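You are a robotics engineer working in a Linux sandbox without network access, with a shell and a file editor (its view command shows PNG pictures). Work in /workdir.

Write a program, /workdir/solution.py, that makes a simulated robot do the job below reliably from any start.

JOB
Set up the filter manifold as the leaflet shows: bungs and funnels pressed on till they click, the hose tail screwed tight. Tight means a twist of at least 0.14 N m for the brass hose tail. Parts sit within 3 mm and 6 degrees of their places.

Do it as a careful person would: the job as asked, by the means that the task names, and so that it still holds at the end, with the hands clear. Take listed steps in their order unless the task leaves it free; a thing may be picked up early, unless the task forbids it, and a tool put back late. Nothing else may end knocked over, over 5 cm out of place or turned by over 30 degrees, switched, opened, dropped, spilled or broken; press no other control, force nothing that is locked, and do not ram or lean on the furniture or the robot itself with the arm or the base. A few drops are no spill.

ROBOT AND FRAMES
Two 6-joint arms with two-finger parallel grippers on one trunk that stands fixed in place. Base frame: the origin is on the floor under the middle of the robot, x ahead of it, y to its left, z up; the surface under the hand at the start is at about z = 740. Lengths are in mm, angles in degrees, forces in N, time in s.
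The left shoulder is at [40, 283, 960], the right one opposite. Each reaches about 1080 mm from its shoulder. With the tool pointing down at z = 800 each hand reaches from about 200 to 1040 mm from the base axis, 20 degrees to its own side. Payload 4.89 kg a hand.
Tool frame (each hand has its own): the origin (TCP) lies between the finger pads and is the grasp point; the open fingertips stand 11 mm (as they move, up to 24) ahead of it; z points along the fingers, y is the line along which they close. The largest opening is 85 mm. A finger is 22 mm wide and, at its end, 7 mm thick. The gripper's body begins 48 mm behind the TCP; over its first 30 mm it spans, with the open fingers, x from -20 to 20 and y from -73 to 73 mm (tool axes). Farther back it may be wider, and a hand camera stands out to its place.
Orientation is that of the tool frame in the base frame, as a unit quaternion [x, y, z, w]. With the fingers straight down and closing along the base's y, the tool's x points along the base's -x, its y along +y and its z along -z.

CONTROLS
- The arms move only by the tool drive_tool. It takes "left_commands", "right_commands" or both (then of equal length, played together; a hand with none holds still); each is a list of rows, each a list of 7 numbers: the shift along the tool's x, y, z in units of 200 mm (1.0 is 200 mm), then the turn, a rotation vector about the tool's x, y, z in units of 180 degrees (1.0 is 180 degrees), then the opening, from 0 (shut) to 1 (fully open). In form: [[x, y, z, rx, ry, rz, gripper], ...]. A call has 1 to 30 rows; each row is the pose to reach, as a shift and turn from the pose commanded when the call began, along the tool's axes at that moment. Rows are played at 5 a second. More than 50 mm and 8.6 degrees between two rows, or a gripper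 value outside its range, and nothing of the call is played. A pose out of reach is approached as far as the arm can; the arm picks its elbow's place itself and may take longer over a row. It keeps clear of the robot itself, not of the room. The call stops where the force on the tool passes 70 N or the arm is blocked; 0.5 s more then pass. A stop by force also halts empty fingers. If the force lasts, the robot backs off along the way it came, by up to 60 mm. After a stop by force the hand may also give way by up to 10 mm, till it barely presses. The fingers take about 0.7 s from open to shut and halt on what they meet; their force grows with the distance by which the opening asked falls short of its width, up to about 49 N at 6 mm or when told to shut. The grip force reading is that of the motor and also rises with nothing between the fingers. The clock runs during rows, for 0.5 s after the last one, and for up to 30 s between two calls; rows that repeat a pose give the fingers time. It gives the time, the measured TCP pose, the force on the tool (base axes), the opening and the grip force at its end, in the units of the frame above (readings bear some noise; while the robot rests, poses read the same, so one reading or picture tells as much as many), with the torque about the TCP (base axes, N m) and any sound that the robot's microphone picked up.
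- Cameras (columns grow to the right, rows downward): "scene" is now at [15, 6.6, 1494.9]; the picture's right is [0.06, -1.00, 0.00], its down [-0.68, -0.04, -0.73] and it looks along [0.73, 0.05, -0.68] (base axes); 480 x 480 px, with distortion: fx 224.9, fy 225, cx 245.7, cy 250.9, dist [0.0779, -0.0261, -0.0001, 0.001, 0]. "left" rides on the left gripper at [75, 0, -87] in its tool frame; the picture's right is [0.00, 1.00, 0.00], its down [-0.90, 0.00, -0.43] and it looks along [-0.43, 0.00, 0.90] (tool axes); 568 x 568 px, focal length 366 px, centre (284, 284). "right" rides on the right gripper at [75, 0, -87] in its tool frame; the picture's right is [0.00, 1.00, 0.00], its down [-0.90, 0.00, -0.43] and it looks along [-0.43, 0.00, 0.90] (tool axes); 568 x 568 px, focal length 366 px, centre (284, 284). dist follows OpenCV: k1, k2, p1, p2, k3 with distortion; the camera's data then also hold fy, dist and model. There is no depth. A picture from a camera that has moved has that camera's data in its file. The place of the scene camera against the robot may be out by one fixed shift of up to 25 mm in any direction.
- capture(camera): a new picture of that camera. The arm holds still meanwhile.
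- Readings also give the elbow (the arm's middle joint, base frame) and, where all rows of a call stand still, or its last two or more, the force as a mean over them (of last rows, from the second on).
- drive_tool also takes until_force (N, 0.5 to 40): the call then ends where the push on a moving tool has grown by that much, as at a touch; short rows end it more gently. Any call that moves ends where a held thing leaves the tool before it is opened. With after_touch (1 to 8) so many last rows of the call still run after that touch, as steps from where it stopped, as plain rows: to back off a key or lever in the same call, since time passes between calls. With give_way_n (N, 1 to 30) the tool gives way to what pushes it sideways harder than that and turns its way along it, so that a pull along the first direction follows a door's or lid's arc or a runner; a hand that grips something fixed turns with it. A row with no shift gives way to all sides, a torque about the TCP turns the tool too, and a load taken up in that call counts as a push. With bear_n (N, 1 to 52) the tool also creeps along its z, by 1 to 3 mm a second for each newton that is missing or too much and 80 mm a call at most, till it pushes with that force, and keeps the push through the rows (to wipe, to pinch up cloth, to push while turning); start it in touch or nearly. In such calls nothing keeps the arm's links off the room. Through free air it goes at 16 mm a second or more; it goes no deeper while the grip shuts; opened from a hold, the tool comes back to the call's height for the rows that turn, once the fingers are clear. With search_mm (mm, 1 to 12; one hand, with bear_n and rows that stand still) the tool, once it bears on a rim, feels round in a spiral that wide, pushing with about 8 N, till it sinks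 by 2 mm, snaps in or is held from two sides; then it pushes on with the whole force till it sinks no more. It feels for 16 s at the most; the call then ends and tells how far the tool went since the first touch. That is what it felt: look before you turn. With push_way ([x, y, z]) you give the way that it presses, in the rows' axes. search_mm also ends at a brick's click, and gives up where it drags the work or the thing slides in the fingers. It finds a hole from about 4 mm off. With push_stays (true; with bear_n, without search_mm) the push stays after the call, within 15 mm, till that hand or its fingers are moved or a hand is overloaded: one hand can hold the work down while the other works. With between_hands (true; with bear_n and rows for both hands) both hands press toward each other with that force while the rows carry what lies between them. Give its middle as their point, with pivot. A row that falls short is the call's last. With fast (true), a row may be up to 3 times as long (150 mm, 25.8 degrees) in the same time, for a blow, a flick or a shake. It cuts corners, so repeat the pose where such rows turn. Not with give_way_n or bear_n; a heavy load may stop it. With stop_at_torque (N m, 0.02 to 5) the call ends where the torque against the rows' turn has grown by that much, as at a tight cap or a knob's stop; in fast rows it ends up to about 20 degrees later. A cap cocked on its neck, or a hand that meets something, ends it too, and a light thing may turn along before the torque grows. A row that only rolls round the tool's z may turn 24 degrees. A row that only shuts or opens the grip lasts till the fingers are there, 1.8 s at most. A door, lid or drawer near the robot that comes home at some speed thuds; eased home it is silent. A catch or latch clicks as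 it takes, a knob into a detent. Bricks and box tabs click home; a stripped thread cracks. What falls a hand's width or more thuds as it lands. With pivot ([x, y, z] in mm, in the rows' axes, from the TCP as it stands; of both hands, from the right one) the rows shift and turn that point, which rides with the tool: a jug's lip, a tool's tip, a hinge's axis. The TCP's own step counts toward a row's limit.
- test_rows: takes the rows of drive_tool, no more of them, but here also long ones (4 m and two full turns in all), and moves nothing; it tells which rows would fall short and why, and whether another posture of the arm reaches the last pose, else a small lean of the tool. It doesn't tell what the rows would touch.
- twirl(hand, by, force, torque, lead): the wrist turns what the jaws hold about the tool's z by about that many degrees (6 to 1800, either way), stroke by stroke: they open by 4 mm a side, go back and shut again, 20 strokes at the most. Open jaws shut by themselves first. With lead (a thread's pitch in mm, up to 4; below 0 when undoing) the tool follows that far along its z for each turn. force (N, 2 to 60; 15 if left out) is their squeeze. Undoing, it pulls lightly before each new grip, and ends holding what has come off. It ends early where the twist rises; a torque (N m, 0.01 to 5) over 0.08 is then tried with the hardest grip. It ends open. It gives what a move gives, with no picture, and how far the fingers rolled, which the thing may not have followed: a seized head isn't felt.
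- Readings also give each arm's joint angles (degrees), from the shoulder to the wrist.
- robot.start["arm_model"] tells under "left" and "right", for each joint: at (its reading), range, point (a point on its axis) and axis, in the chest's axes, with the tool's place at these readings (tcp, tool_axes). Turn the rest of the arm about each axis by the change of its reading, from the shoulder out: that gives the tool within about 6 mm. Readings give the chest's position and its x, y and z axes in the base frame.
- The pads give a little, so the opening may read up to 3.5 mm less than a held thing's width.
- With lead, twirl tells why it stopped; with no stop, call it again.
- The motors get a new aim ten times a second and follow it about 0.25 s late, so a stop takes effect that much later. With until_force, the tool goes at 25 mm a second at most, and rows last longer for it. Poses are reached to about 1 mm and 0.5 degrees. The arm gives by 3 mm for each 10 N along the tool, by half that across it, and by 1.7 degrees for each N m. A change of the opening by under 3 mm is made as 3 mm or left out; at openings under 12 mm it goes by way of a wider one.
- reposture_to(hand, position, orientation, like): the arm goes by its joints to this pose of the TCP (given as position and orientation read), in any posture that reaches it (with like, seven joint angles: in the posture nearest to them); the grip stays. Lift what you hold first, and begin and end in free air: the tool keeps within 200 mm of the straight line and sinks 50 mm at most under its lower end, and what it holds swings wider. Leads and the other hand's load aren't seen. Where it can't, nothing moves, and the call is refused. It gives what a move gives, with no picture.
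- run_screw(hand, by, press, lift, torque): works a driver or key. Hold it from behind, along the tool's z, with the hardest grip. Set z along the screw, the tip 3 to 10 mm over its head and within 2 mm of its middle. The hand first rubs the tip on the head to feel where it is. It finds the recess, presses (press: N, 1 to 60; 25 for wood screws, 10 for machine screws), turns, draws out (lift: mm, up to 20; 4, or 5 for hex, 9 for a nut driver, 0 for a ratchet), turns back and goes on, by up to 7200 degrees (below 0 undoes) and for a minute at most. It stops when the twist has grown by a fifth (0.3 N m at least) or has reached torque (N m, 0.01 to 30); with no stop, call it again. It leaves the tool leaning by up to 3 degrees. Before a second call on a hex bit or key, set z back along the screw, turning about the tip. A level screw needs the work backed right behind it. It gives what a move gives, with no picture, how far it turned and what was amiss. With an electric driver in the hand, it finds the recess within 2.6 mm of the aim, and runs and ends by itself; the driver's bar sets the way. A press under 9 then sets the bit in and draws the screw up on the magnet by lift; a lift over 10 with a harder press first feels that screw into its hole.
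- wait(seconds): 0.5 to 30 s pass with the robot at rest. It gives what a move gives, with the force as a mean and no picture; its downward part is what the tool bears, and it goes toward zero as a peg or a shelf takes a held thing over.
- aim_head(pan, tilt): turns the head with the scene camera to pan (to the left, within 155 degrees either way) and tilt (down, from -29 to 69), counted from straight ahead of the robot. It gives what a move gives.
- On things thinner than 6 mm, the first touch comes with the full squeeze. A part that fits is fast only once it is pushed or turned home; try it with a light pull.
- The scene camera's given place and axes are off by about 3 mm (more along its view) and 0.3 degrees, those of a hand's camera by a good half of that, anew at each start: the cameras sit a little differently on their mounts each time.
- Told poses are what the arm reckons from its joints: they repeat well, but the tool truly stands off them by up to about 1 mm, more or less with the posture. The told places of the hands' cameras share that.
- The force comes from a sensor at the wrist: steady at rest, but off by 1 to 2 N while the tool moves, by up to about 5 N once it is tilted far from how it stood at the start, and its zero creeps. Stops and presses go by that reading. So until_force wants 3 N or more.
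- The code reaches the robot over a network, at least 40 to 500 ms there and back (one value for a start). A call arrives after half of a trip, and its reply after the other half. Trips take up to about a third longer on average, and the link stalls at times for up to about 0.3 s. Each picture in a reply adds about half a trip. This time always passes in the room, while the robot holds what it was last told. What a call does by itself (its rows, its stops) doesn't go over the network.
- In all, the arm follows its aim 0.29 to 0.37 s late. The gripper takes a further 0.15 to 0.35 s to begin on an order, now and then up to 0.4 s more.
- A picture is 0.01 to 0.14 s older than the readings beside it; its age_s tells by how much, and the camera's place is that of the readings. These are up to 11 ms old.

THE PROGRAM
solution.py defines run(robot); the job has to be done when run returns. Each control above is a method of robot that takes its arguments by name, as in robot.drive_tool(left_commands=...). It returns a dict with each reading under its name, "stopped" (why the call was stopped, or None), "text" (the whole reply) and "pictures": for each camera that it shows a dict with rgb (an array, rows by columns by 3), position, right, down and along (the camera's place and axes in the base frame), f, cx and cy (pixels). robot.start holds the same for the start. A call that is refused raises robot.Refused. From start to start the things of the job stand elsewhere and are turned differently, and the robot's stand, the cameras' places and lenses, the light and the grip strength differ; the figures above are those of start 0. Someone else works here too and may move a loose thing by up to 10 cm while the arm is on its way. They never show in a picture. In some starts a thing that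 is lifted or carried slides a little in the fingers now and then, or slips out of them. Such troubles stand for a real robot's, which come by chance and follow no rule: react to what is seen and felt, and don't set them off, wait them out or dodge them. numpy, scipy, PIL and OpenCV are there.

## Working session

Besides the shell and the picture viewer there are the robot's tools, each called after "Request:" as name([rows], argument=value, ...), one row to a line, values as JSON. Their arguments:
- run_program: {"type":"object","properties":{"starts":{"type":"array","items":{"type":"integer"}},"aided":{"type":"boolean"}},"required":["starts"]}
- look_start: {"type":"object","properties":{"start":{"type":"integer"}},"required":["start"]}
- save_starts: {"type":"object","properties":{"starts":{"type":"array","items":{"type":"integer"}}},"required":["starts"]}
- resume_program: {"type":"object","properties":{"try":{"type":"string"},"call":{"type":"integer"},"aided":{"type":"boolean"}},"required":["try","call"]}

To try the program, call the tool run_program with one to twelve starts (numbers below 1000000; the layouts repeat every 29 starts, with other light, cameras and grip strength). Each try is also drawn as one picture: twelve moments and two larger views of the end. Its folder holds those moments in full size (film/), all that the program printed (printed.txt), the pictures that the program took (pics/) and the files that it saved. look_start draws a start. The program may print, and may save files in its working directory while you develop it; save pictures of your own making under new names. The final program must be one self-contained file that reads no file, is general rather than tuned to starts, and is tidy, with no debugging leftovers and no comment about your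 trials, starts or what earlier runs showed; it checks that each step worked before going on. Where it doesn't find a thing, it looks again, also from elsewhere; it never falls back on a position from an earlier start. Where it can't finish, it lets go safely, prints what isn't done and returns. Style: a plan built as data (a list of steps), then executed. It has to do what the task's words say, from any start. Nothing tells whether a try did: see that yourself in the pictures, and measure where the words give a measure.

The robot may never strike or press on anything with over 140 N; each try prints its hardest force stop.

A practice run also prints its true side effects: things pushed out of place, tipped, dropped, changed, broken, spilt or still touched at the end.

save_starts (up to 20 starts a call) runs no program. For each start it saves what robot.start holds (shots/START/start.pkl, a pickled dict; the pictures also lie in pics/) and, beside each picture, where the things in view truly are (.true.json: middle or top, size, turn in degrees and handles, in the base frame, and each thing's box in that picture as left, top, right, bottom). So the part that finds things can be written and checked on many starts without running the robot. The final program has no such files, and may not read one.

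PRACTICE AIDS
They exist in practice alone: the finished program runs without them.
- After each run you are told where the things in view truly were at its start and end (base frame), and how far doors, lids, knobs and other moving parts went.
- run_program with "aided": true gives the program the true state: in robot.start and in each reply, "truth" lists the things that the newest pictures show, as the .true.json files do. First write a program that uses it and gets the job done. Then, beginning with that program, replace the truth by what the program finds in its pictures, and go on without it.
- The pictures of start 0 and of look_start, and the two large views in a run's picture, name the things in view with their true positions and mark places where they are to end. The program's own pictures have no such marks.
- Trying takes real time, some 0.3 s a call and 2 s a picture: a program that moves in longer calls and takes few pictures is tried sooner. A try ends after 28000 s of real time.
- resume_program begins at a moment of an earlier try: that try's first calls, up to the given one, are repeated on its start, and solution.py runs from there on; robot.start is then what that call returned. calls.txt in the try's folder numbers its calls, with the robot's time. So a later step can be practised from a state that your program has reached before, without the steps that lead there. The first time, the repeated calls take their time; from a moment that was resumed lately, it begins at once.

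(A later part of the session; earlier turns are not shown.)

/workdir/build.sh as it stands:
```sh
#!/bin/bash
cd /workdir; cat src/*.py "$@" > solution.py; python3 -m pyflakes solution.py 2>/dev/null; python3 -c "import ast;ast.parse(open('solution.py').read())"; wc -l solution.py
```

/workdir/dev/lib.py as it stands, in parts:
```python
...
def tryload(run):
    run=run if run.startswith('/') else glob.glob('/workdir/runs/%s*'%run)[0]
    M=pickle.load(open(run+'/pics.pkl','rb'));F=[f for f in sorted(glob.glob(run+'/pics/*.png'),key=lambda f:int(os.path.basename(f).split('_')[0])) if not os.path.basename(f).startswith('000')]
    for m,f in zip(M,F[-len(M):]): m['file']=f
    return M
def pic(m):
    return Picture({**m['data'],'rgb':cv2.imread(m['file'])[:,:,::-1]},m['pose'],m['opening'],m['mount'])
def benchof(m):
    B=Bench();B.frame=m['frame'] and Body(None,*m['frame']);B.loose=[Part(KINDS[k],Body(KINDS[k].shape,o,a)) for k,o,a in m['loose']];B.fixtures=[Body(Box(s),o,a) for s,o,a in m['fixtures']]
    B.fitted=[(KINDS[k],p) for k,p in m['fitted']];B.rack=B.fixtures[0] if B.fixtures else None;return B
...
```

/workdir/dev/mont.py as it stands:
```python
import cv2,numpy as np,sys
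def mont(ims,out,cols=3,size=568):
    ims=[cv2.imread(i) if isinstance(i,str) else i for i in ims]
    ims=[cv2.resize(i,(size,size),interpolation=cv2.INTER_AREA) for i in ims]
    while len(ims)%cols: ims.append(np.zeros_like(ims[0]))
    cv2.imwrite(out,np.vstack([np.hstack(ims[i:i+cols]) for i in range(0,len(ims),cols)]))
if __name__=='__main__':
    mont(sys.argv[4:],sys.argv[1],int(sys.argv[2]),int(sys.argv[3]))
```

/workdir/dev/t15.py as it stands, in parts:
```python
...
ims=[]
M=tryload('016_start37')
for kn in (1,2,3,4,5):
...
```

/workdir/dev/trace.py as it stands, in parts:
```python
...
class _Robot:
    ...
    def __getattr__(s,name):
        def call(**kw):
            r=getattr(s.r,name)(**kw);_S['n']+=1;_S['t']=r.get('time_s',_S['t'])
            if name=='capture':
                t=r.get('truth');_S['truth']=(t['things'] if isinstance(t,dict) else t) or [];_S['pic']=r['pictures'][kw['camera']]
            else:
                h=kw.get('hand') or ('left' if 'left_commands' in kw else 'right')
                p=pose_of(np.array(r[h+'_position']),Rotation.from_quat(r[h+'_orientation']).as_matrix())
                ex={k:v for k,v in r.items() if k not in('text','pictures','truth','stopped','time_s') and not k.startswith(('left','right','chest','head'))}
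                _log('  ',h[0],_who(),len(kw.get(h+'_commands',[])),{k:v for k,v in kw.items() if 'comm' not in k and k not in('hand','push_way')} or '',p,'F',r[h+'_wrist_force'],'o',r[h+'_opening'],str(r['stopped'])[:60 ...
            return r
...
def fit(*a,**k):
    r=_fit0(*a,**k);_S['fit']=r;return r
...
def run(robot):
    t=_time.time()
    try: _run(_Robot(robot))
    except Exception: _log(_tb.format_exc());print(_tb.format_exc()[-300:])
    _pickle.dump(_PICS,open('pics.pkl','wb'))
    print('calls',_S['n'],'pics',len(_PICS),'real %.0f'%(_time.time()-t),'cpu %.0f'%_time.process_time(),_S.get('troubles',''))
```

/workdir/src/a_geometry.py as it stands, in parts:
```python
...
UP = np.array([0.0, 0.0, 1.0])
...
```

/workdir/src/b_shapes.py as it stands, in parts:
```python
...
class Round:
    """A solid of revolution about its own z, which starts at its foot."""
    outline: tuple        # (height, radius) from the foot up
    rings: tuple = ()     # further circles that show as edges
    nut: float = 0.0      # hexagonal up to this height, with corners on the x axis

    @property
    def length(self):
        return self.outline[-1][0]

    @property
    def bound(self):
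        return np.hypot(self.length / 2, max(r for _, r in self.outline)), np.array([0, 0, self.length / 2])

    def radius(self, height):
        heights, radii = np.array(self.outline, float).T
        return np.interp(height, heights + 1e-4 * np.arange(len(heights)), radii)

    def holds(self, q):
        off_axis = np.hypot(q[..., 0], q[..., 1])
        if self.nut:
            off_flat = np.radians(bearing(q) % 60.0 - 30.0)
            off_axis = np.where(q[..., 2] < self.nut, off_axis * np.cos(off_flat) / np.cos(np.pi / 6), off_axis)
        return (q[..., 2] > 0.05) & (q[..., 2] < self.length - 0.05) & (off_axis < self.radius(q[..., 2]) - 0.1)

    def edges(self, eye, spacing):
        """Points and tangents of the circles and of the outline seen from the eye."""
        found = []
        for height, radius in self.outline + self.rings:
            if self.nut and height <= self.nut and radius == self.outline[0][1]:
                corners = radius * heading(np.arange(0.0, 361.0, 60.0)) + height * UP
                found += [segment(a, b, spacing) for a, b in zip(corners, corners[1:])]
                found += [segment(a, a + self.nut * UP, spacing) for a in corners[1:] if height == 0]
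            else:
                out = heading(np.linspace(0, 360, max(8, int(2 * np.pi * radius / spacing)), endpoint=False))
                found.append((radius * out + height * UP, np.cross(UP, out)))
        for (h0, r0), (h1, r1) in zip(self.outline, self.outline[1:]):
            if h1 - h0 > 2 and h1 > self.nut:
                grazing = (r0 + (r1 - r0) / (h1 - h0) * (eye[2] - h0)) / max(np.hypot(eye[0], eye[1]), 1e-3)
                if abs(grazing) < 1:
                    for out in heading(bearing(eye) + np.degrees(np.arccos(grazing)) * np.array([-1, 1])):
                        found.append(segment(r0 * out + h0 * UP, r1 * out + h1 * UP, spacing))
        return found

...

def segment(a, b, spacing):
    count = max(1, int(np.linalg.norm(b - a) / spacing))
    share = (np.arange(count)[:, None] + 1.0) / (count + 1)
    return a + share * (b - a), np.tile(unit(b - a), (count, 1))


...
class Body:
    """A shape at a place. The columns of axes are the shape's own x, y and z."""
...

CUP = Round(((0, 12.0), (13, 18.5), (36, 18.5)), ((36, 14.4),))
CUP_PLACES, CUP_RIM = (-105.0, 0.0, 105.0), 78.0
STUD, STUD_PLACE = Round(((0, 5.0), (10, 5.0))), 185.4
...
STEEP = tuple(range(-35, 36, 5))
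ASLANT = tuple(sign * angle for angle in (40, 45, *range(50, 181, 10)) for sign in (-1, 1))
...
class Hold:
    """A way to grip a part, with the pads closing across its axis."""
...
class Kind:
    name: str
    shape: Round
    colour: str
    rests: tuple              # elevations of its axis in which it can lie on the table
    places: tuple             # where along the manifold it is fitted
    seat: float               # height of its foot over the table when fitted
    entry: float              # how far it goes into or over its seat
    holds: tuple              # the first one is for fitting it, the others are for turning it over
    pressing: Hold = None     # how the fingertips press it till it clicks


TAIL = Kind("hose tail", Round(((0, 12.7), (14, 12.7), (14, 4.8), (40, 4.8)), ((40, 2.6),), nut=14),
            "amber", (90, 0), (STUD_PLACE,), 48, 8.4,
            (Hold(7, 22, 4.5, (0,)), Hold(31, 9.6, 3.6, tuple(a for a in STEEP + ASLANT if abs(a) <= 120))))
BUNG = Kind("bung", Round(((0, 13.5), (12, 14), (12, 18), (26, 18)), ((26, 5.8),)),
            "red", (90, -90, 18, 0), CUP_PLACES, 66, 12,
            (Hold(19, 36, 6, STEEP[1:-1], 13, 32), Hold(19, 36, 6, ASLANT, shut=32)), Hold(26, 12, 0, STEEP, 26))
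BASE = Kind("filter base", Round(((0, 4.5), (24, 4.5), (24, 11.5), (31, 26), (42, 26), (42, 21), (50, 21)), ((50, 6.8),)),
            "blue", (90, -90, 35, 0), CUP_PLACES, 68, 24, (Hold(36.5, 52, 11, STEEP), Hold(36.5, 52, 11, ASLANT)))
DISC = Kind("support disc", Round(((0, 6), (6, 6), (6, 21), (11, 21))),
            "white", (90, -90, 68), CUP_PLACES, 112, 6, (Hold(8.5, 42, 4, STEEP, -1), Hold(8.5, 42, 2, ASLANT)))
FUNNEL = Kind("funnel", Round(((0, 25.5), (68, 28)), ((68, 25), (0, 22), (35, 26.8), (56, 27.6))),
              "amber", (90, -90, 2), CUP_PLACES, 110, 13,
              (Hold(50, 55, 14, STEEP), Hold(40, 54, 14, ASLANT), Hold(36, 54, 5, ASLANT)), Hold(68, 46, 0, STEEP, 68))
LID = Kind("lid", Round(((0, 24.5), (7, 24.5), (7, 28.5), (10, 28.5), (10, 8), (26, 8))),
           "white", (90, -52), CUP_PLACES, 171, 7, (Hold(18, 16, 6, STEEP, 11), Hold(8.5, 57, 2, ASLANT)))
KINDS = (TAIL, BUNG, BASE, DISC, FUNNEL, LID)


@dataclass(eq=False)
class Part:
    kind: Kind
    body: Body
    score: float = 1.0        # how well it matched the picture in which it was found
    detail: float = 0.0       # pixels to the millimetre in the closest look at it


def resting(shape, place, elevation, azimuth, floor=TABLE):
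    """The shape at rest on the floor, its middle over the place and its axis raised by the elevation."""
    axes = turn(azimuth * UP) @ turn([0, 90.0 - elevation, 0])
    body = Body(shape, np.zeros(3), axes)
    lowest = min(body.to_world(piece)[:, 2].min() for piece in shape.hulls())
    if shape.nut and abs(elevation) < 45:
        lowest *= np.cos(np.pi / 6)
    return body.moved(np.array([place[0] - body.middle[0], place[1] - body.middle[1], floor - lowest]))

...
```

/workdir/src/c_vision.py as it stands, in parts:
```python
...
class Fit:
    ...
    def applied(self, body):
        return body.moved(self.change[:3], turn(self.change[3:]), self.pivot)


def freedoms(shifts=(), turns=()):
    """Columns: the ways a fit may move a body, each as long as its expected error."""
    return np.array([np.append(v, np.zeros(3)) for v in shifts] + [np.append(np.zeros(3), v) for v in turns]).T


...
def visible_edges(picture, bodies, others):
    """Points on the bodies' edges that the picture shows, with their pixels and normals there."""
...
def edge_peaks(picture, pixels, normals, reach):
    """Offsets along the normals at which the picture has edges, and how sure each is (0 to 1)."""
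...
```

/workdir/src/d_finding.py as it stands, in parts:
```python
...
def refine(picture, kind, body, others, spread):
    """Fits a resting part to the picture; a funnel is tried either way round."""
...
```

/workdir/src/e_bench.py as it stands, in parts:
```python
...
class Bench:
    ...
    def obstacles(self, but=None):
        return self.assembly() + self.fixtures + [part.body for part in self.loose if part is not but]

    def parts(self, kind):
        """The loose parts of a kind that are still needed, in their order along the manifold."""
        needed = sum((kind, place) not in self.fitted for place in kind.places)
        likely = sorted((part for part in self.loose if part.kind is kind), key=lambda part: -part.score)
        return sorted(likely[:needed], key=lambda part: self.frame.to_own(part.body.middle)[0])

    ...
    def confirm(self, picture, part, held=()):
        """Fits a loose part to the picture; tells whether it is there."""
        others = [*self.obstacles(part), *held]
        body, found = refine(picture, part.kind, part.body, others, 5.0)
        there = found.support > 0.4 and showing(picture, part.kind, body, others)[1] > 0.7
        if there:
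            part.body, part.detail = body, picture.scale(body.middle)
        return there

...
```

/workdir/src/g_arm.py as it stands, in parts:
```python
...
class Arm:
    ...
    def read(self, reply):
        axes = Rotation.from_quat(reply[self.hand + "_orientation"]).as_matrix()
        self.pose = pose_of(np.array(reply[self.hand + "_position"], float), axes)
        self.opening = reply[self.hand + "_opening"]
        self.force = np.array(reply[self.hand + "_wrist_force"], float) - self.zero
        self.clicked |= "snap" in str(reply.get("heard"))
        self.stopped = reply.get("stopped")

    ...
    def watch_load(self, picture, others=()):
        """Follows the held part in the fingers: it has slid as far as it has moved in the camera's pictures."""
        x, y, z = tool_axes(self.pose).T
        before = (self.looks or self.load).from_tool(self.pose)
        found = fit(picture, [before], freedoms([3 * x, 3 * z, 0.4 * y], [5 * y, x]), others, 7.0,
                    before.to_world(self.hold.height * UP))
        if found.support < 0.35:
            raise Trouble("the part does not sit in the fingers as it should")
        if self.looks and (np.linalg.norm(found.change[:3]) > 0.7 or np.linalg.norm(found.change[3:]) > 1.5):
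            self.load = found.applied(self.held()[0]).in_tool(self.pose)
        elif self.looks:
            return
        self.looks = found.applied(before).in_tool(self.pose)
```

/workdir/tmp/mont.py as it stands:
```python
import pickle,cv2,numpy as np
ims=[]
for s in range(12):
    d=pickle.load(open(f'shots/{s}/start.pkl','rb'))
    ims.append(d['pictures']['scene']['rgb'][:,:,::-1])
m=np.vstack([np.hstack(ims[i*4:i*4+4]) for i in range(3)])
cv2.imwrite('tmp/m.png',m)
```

View /workdir/tmp/m.png

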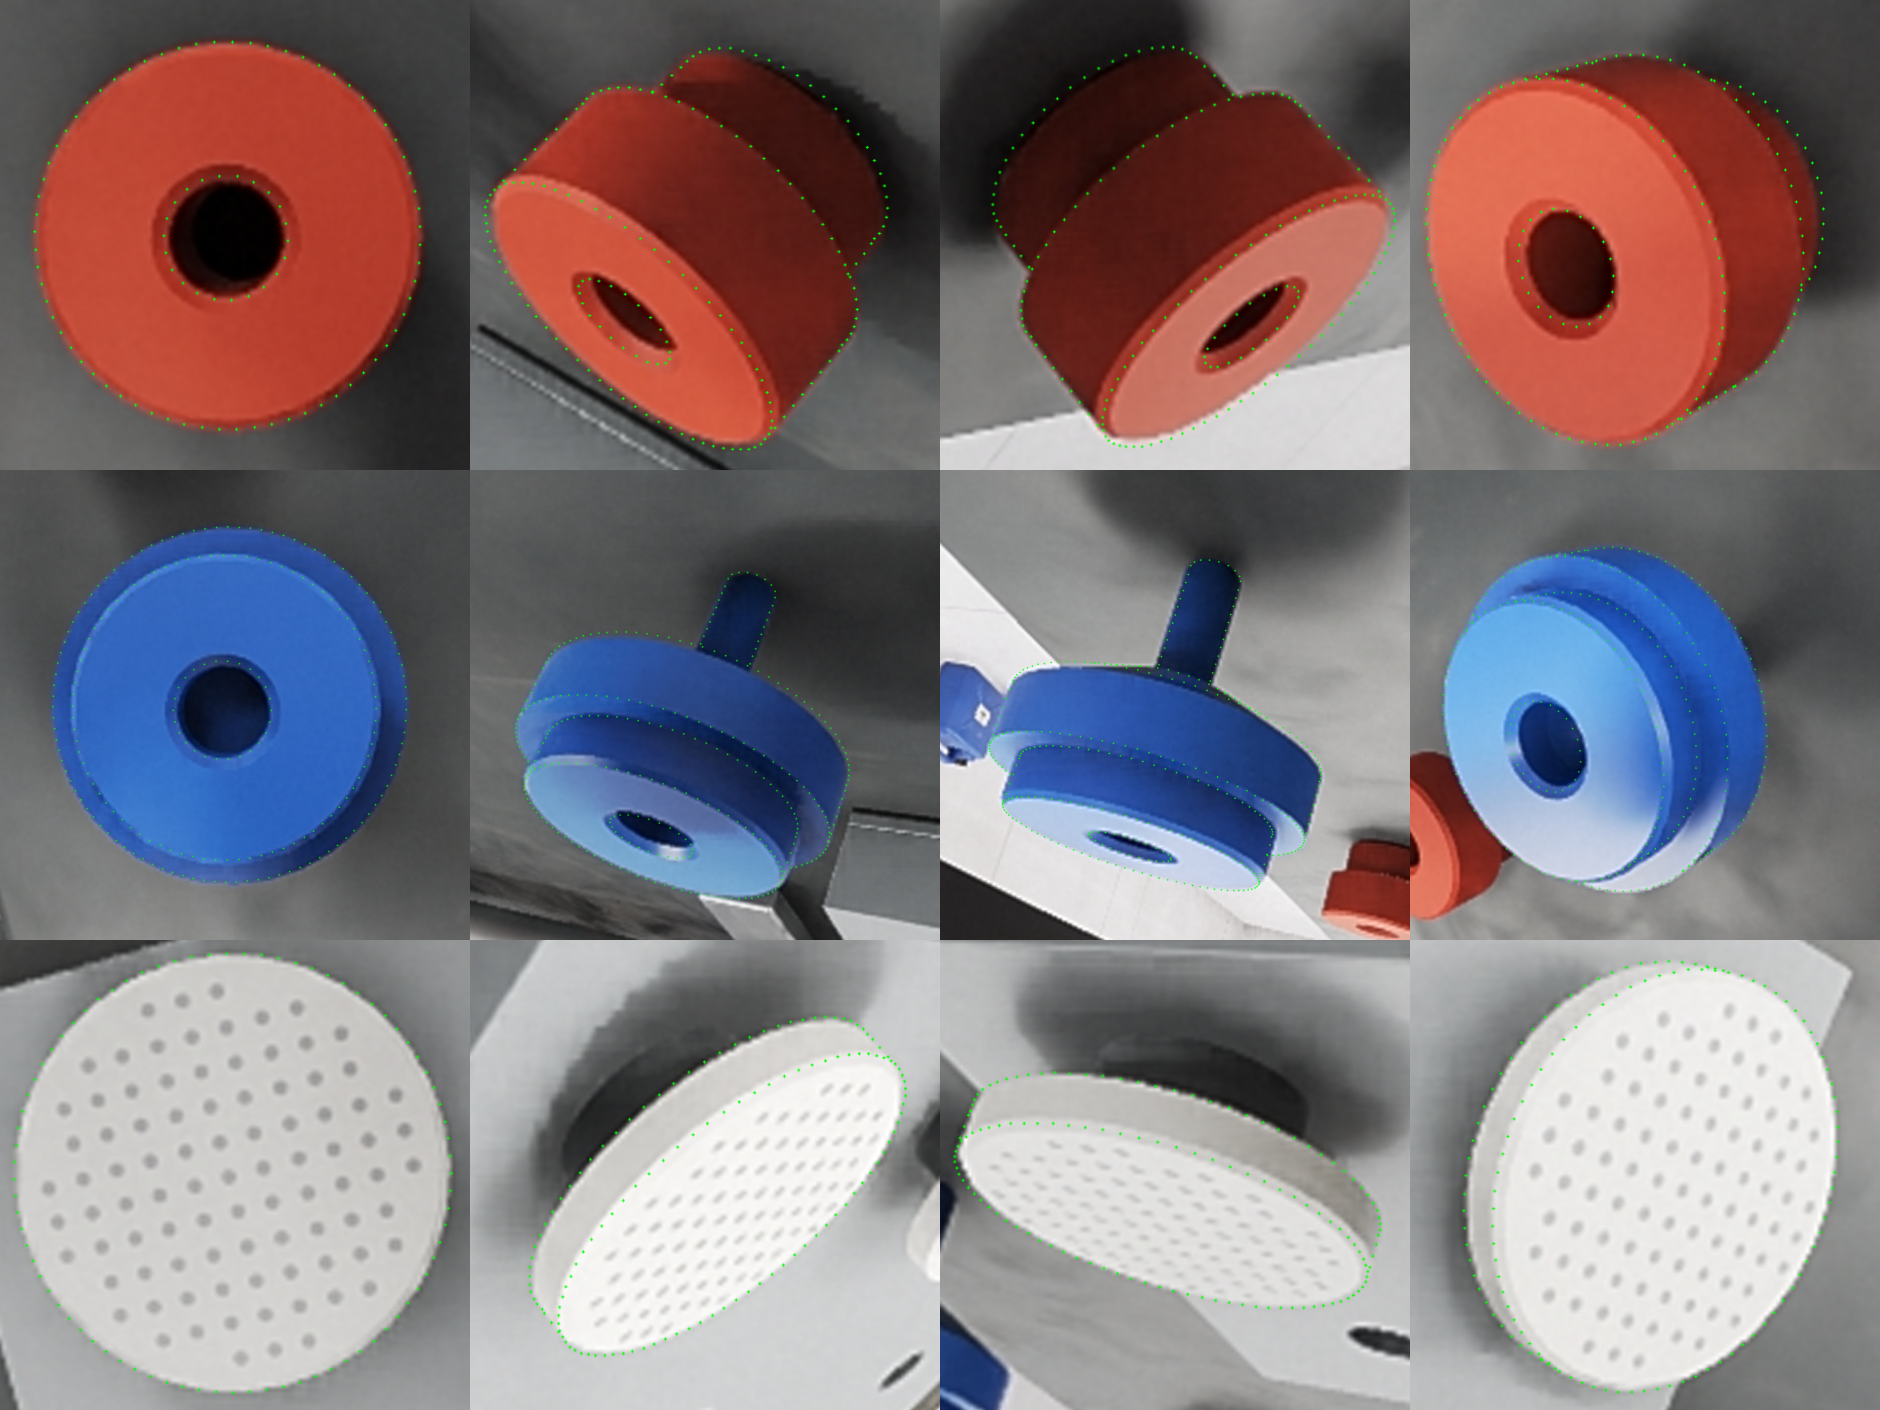

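View /workdir/tmp/m2.png

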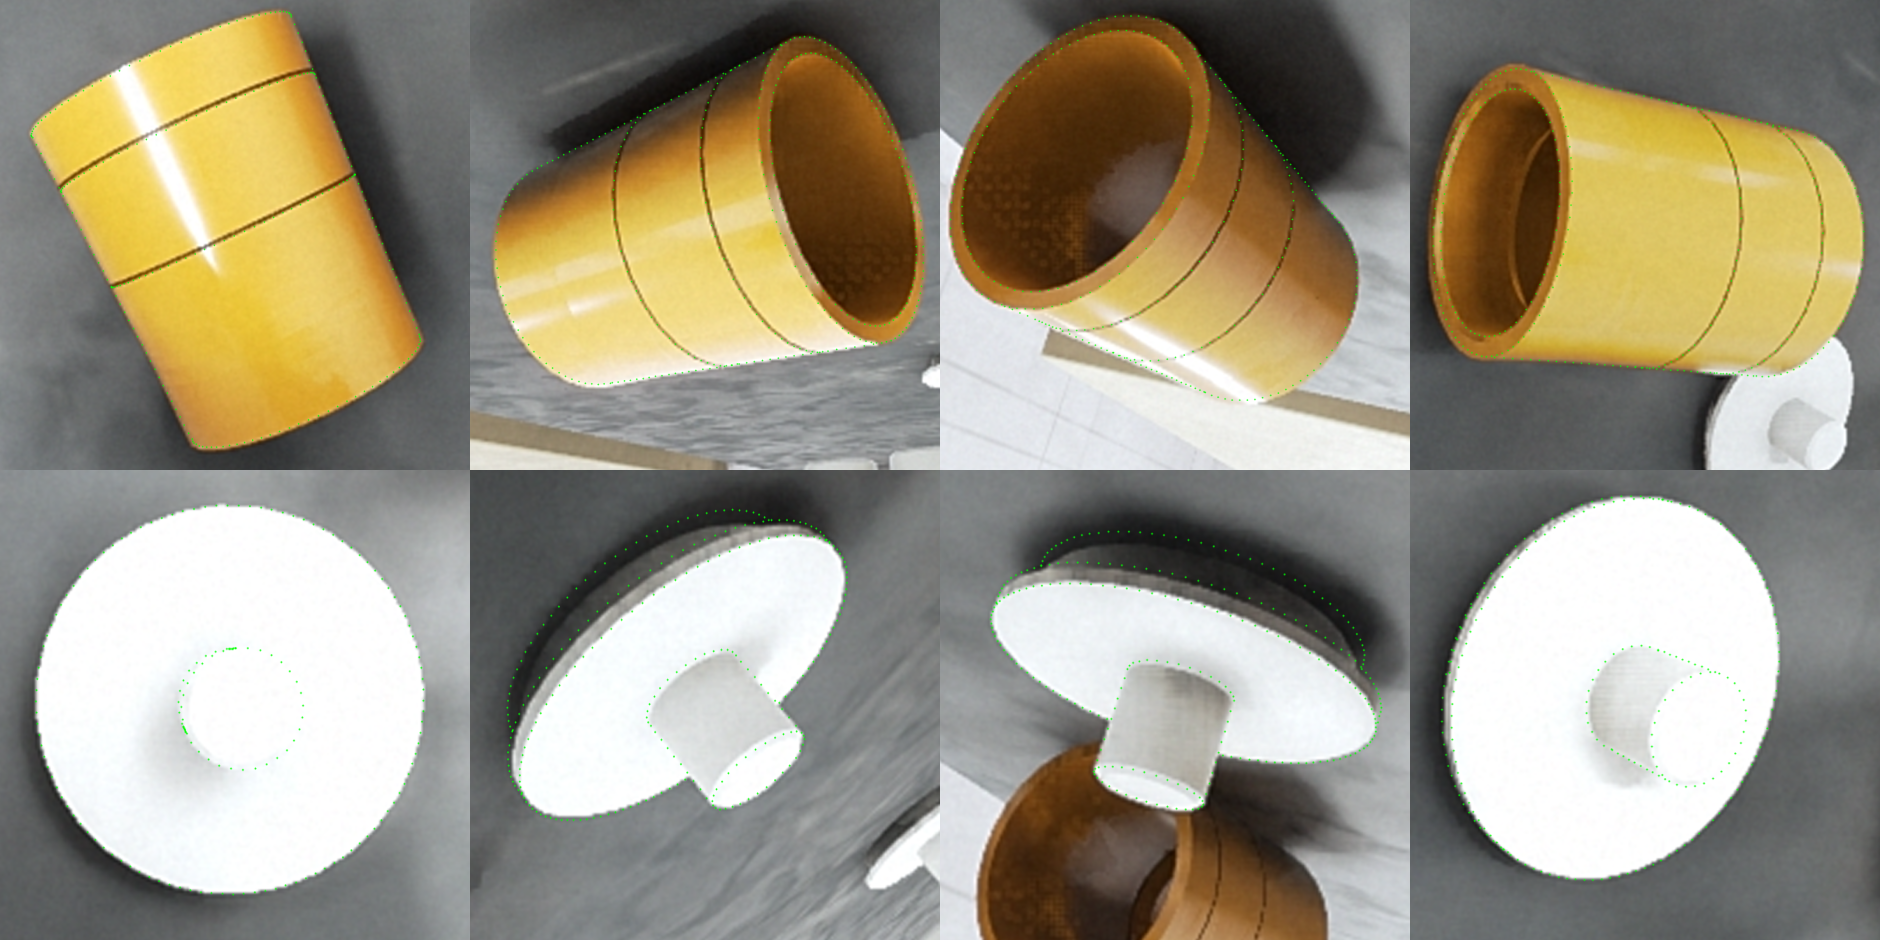

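```bash
cd /workdir && python3 - <<'E'
p='src/b_shapes.py';s=open(p).read()
s=s.replace('''    rings: tuple = ()     # further circles that show as edges
''','''    bore: tuple = ()      # the same for a hole along its axis
    rings: tuple = ()     # further circles that show as lines
''')
s=s.replace('''    def radius(self, height):
        heights, radii = np.array(self.outline, float).T
        return np.interp(height, heights + 1e-4 * np.arange(len(heights)), radii)

''','')
s=s.replace('''        return (q[..., 2] > 0.05) & (q[..., 2] < self.length - 0.05) & (off_axis < self.radius(q[..., 2]) - 0.1)
''','''        inside = (q[..., 2] > 0.05) & (q[..., 2] < self.length - 0.05) & (off_axis < radius_at(self.outline, q[..., 2]) - 0.1)
        return inside & (off_axis > radius_at(self.bore, q[..., 2]) + 0.1) if self.bore else inside
''')
s=s.replace("in self.outline + self.rings:","in self.outline + self.bore + self.rings:")
s=s.replace('''def segment(a, b, spacing):''','''def radius_at(profile, height):
    heights, radii = np.array(profile, float).T
    return np.interp(height, heights + 1e-4 * np.arange(len(heights)), radii, -1.0, -1.0)


def segment(a, b, spacing):''')
s=s.replace("CUP = Round(((0, 12.0), (13, 18.5), (36, 18.5)), ((36, 14.4),))","CUP = Round(((0, 12.0), (13, 18.5), (36, 18.5)), rings=((36, 14.4),))")
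open(p,'w').write(s)
E
cat > dev/t16.py <<'E'
from lib import *
import multiprocessing as mp
SP={
0:(dict(rn=13.1,hn=14.,r1=4.6,h1=19.,r2=5.4,h2=35.,r3=4.6,rb=2.9),lambda p:Round(((0,p['rn']),(p['hn'],p['rn']),(p['hn'],p['r1']),(p['h1'],p['r2']),(p['h2'],p['r2']),(40,p['r3'])),rings=((40,p['rb']),),nut=p['hn'])),
1:(dict(r0=12.6,c0=1.5,r1=13.8,h=12.,R=18.,c=1.,Rt=17.,rb=5.,cb=1.5,rt=6.5),lambda p:Round(((0,p['r0']),(p['c0'],p['r1']),(p['h'],p['r1']),(p['h'],p['R']),(26-p['c'],p['R']),(26,p['Rt'])),((0,p['rb']),(26-p['cb'],p['rb']),(26,p['rt'])))),
2:(dict(rs=4.7,h0=31.,R=26.,h1=42.,rb=21.,c=1.,rt=20.,ri=6.2,ci=1.3,ro=7.5),lambda p:Round(((0,p['rs']),(24,p['rs']),(24,11.5),(p['h0'],p['R']),(p['h1'],p['R']),(p['h1'],p['rb']),(50-p['c'],p['rb']),(50,p['rt'])),((30,p['ri']),(50-p['ci'],p['ri']),(50,p['ro'])))),
3:(dict(h=6.,R=20.8,c=1.,rt=20.,H=11.),lambda p:Round(((0,6),(p['h'],6),(p['h'],p['R']),(p['H']-p['c'],p['R']),(p['H'],p['rt'])))),
4:(dict(r0=25.5,r1=28.,l0=35.,l1=56.,b0=22.8,c=1.2,b1=21.6,b2=24.5),lambda p:Round(((0,p['r0']),(68,p['r1'])),((0,p['b0']),(p['c'],p['b1']),(68,p['b2'])),tuple((l,p['r0']+(p['r1']-p['r0'])*l/68+.05) for l in(p['l0'],p['l1'])))),
5:(dict(r0=22.5,c=1.5,r1=24.,h0=7.,R=28.3,h1=10.,k0=8.,k1=7.7,H=26.),lambda p:Round(((0,p['r0']),(p['c'],p['r1']),(p['h0'],p['r1']),(p['h0'],p['R']),(p['h1'],p['R']),(p['h1'],p['k0']),(p['H'],p['k1']))))}
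def sup(P,b,o):
    pts,px,n=visible_edges(P,[b],o);pl,su=edge_peaks(P,px,n,3);return (su*np.exp(-.5*(pl/.7)**2)).max(1).mean()
def one(kn):
    par,mk=SP[kn];D=[]
    for r in('016_start35','016_start37','016_start54'):
        for m in tryload(r):
            if 'target' in m and m['loose'][m['target']][0]==kn:
                P=pic(m);B=benchof(m);p=B.loose[m['target']];b,f=refine(P,p.kind,p.body,B.obstacles(p),4);D.append([P,b,b])
    if kn==0:
        M=tryload('015')
        for i in(19,20):
            P=pic(M[i]);p=benchof(M[i]).parts(TAIL)[0];b,f=refine(P,p.kind,p.body,[],4);D+=[[P,b,b]]*3
    out=[]
    for it,st in enumerate([.5,.3,.2,.15,.1]):
        ch=[]
        for d in D:
            b=Body(mk(par),d[1].origin,d[1].axes);f=fit(d[0],[b],freedoms([[2,0,0],[0,2,0],[0,0,.4]],[3*UP] if kn in(0,4) else[]),search=2);d[2]=f.applied(b);ch.append([f.change[2],f.support])
        for k in par:
            vals=par[k]+st*np.array([-2,-1,0,1,2])
            sc=[np.mean([sup(d[0],Body(mk({**par,k:v}),d[2].origin,d[2].axes),()) for d in D]) for v in vals];par[k]=round(float(vals[np.argmax(sc)]),2)
        if it in(0,4): out.append('%d %s %s'%(kn,np.mean(ch,0),par))
    return '\n'.join(out)
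with mp.Pool(2) as P:
    for o in P.imap(one,range(6)): print(o,flush=True)
E
python3 - <<'E'
p='/workdir/src/b_shapes.py';s=open(p).read()
s=s.replace("(40, 4.8)), ((40, 2.6),), nut","(40, 4.8)), rings=((40, 2.6),), nut").replace("(26, 18)), ((26, 5.8),))","(26, 18)), rings=((26, 5.8),))").replace("(50, 21)), ((50, 6.8),))","(50, 21)), rings=((50, 6.8),))").replace("(68, 28)), ((68, 25)","(68, 28)), rings=((68, 25)")
open(p,'w').write(s)
E
cd dev; OMP_NUM_THREADS=1 timeout 570 python3 t16.py
```

```text
0 [0.14 0.46] {'rn': 13.1, 'hn': 14.0, 'r1': 5.1, 'h1': 18.5, 'r2': 5.9, 'h2': 34.0, 'r3': 4.6, 'rb': 2.9}
0 [0.04 0.5 ] {'rn': 13.25, 'hn': 14.0, 'r1': 5.1, 'h1': 18.8, 'r2': 5.9, 'h2': 34.2, 'r3': 4.6, 'rb': 2.8}
1 [0.45 0.67] {'r0': 11.6, 'c0': 1.0, 'r1': 13.8, 'h': 12.0, 'R': 18.0, 'c': 1.0, 'Rt': 17.0, 'rb': 5.5, 'cb': 1.5, 'rt': 7.0}
1 [0.07 0.75] {'r0': 10.1, 'c0': 1.0, 'r1': 13.95, 'h': 11.8, 'R': 18.15, 'c': 1.1, 'Rt': 17.2, 'rb': 5.3, 'cb': 1.65, 'rt': 6.9}
2 [0.69 0.48] {'rs': 4.7, 'h0': 32.0, 'R': 26.0, 'h1': 42.0, 'rb': 21.5, 'c': 1.0, 'rt': 20.5, 'ri': 6.2, 'ci': 1.8, 'ro': 8.0}
2 [0.48 0.76] {'rs': 4.8, 'h0': 31.85, 'R': 26.0, 'h1': 42.0, 'rb': 21.5, 'c': 1.1, 'rt': 20.6, 'ri': 6.3, 'ci': 1.6, 'ro': 7.9}
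3 [0.45 0.62] {'h': 6.0, 'R': 20.8, 'c': 1.0, 'rt': 20.5, 'H': 11.0}
3 [0.18 0.8 ] {'h': 6.15, 'R': 20.8, 'c': 0.3, 'rt': 20.9, 'H': 10.7}
4 [0.51 0.74] {'r0': 25.5, 'r1': 28.0, 'l0': 35.0, 'l1': 56.0, 'b0': 22.8, 'c': 1.2, 'b1': 22.1, 'b2': 24.5}
4 [0.3  0.75] {'r0': 25.9, 'r1': 27.9, 'l0': 34.9, 'l1': 56.0, 'b0': 23.0, 'c': 1.05, 'b1': 21.95, 'b2': 24.7}
5 [0.18 0.57] {'r0': 22.0, 'c': 1.5, 'r1': 24.0, 'h0': 7.5, 'R': 28.3, 'h1': 10.0, 'k0': 7.5, 'k1': 8.2, 'H': 25.5}
5 [0.1  0.72] {'r0': 21.25, 'c': 1.55, 'r1': 23.65, 'h0': 7.85, 'R': 28.5, 'h1': 9.8, 'k0': 7.6, 'k1': 8.05, 'H': 25.7}
```

```bash
cd /workdir && python3 - <<'E'
p='src/b_shapes.py';s=open(p).read()
i=s.index("TAIL = Kind(");j=s.index("KINDS = ")
s=s[:i]+'''TAIL = Kind(
    "hose tail", "amber",
    Round(((0, 13.2), (14, 13.2), (14, 4.8), (19, 4.8), (19, 5.9), (34, 5.7), (40, 4.6)), rings=((40, 2.8),), nut=14),
    rests=(90, 0), places=(STUD_PLACE,), seat=48, entry=8.4,
    holds=(Hold(7, 22.5, 4.5, (0,)), Hold(31, 11, 3.8, tuple(a for a in STEEP + ASLANT if abs(a) <= 120))))
BUNG = Kind(
    "bung", "red",
    Round(((0, 12), (1.5, 13.9), (12, 13.9), (12, 18.1), (25, 18.1), (26, 17.2)), ((0, 5.3), (24.4, 5.3), (26, 6.9))),
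    rests=(90, -90, 20, 0), places=CUP_PLACES, seat=66, entry=12,
    holds=(Hold(19, 36, 6, STEEP[1:-1], floor=13, shut=32), Hold(19, 36, 6, ASLANT, shut=32)),
    pressing=Hold(26, 12, 0, STEEP, floor=26))
BASE = Kind(
    "filter base", "blue",
    Round(((0, 4.8), (24, 4.8), (24, 11.5), (32, 26), (42, 26), (42, 21.5), (49, 21.5), (50, 20.6)),
          ((30, 6.3), (48.4, 6.3), (50, 7.9))),
    rests=(90, -90, 34, 0), places=CUP_PLACES, seat=68, entry=24,
    holds=(Hold(37, 52, 11, STEEP), Hold(37, 52, 11, ASLANT)))
DISC = Kind(
    "support disc", "white",
    Round(((0, 6), (6, 6), (6, 20.9), (11, 20.9))),
    rests=(90, -90, 68), places=CUP_PLACES, seat=112, entry=6,
    holds=(Hold(8.5, 42, 4, STEEP, floor=-1), Hold(8.5, 42, 2, ASLANT)))
FUNNEL = Kind(
    "funnel", "amber",
    Round(((0, 25.9), (68, 27.9)), ((0, 23), (1, 22), (68, 24.7)), rings=((35, 27), (56, 27.6))),
    rests=(90, -90, 1.7), places=CUP_PLACES, seat=110, entry=13,
    holds=(Hold(50, 55, 14, STEEP), Hold(40, 54, 14, ASLANT), Hold(36, 54, 5, ASLANT)),
    pressing=Hold(68, 46, 0, STEEP, floor=68))
LID = Kind(
    "lid", "white",
    Round(((0, 22), (2, 24), (7.8, 24), (7.8, 28.5), (10, 28.5), (10, 8), (26, 8))),
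    rests=(90, -52), places=CUP_PLACES, seat=171, entry=7,
    holds=(Hold(18, 16, 6, STEEP, floor=11), Hold(9, 57, 2, ASLANT)))
'''+s[j:]
s=s.replace('''    shape: Round
    colour: str
''','''    colour: str
    shape: Round
''')
open(p,'w').write(s)
p='src/e_bench.py';s=open(p).read()
s=s.replace("found.support > 0.4 and showing","found.support > 0.3 and showing")
open(p,'w').write(s)
p='src/g_arm.py';s=open(p).read()
s=s.replace("if found.support < 0.35:","if found.support < 0.25:")
open(p,'w').write(s)
p='dev/trace.py';s=open(p).read()
s=s.replace("not k.startswith(('left','right','chest','head'))","not k.startswith(('left','right','chest','head','stopped'))").replace("str(r['stopped'])[:60]","str(r['stopped']).split(': ')[-1][:40]").replace("print(_tb.format_exc()[-300:])","print(_tb.format_exc().strip().split('\\n')[-1][:150])")
open(p,'w').write(s)
E
./build.sh dev/trace.py
```

```text
1493 solution.py
```

Request:
run_program(starts=[33], aided=true)

```text
start 33: the program ran to its end; ended at 333 s after 132 calls; force stops 0; side effects: man bung1 is still touched; picture: runs/017_start33/film.png
truly, at the start (base frame, mm): steel manifold middle [700.0, 122.0, 779.0], turned -90.0 degrees; blue filter base middle [502.0, 315.0, 765.0], turned -108.0 degrees; white support disc middle [615.0, 445.0, 776.0], turned -90.0 degrees; funnel lid middle [753.0, -300.0, 753.0], turned -93.0 degrees; blue filter base middle [612.0, 567.0, 765.0], turned -89.0 degrees; white support disc middle [690.0, 445.0, 776.0], turned -90.0 degrees; funnel lid middle [980.0, -206.0, 753.0], turned 90.0 degrees; blue filter base middle [778.0, 546.0, 765.0], turned -112.0 degrees; white support disc middle [765.0, 445.0, 776.0], turned -90.0 degrees;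 funnel lid middle [853.0, 84.0, 753.0], turned 32.0 degrees; red bung middle [575.0, 301.0, 753.0], turned 7.0 degrees; amber funnel middle [591.0, -276.0, 767.0], turned -22.0 degrees; red bung middle [810.0, 167.0, 753.0], turned 112.0 degrees; amber funnel middle [760.0, -135.0, 767.0], turned -70.0 degrees; red bung middle [845.0, 290.0, 753.0], turned 65.0 degrees; amber funnel middle [583.0, 225.0, 767.0], turned -165.0 degrees
truly, at the end (base frame, mm): steel manifold middle [700.0, 122.0, 779.0], turned -90.0 degrees; blue filter base middle [502.0, 315.0, 765.0], turned -108.0 degrees; funnel lid middle [753.0, -300.0, 753.0], turned -93.0 degrees; funnel lid middle [980.0, -206.0, 753.0], turned 90.0 degrees; funnel lid middle [853.0, 84.0, 753.0], turned 32.0 degrees; red bung middle [700.0, 245.0, 819.0], turned 69.0 degrees; amber funnel middle [591.0, -276.0, 767.0], turned -22.0 degrees; red bung middle [697.0, 35.0, 849.0], turned 102.0 degrees; amber funnel middle [760.0, -135.0, 767.0], turned -70.0 degrees; red bung middle [700.0, 140.0, 819.0], turned 19.0 degrees; amber funnel middle [583.0, 225.0, 767.0], turned -165.0 degrees; brass hose tail middle [700.0, -45.0, 808.0], turned 32.0 degrees; leaflet middle [1025.0, 170.0, 873.0], turned -94.0 degrees; filter block middle [690.0, 405.0, 758.0], turned -90.0 degrees
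<run_path>.Trouble: the manifold is not where it was
calls 132 pics 38 real 357 cpu 14 ['132:the manifold is not where it was']
```

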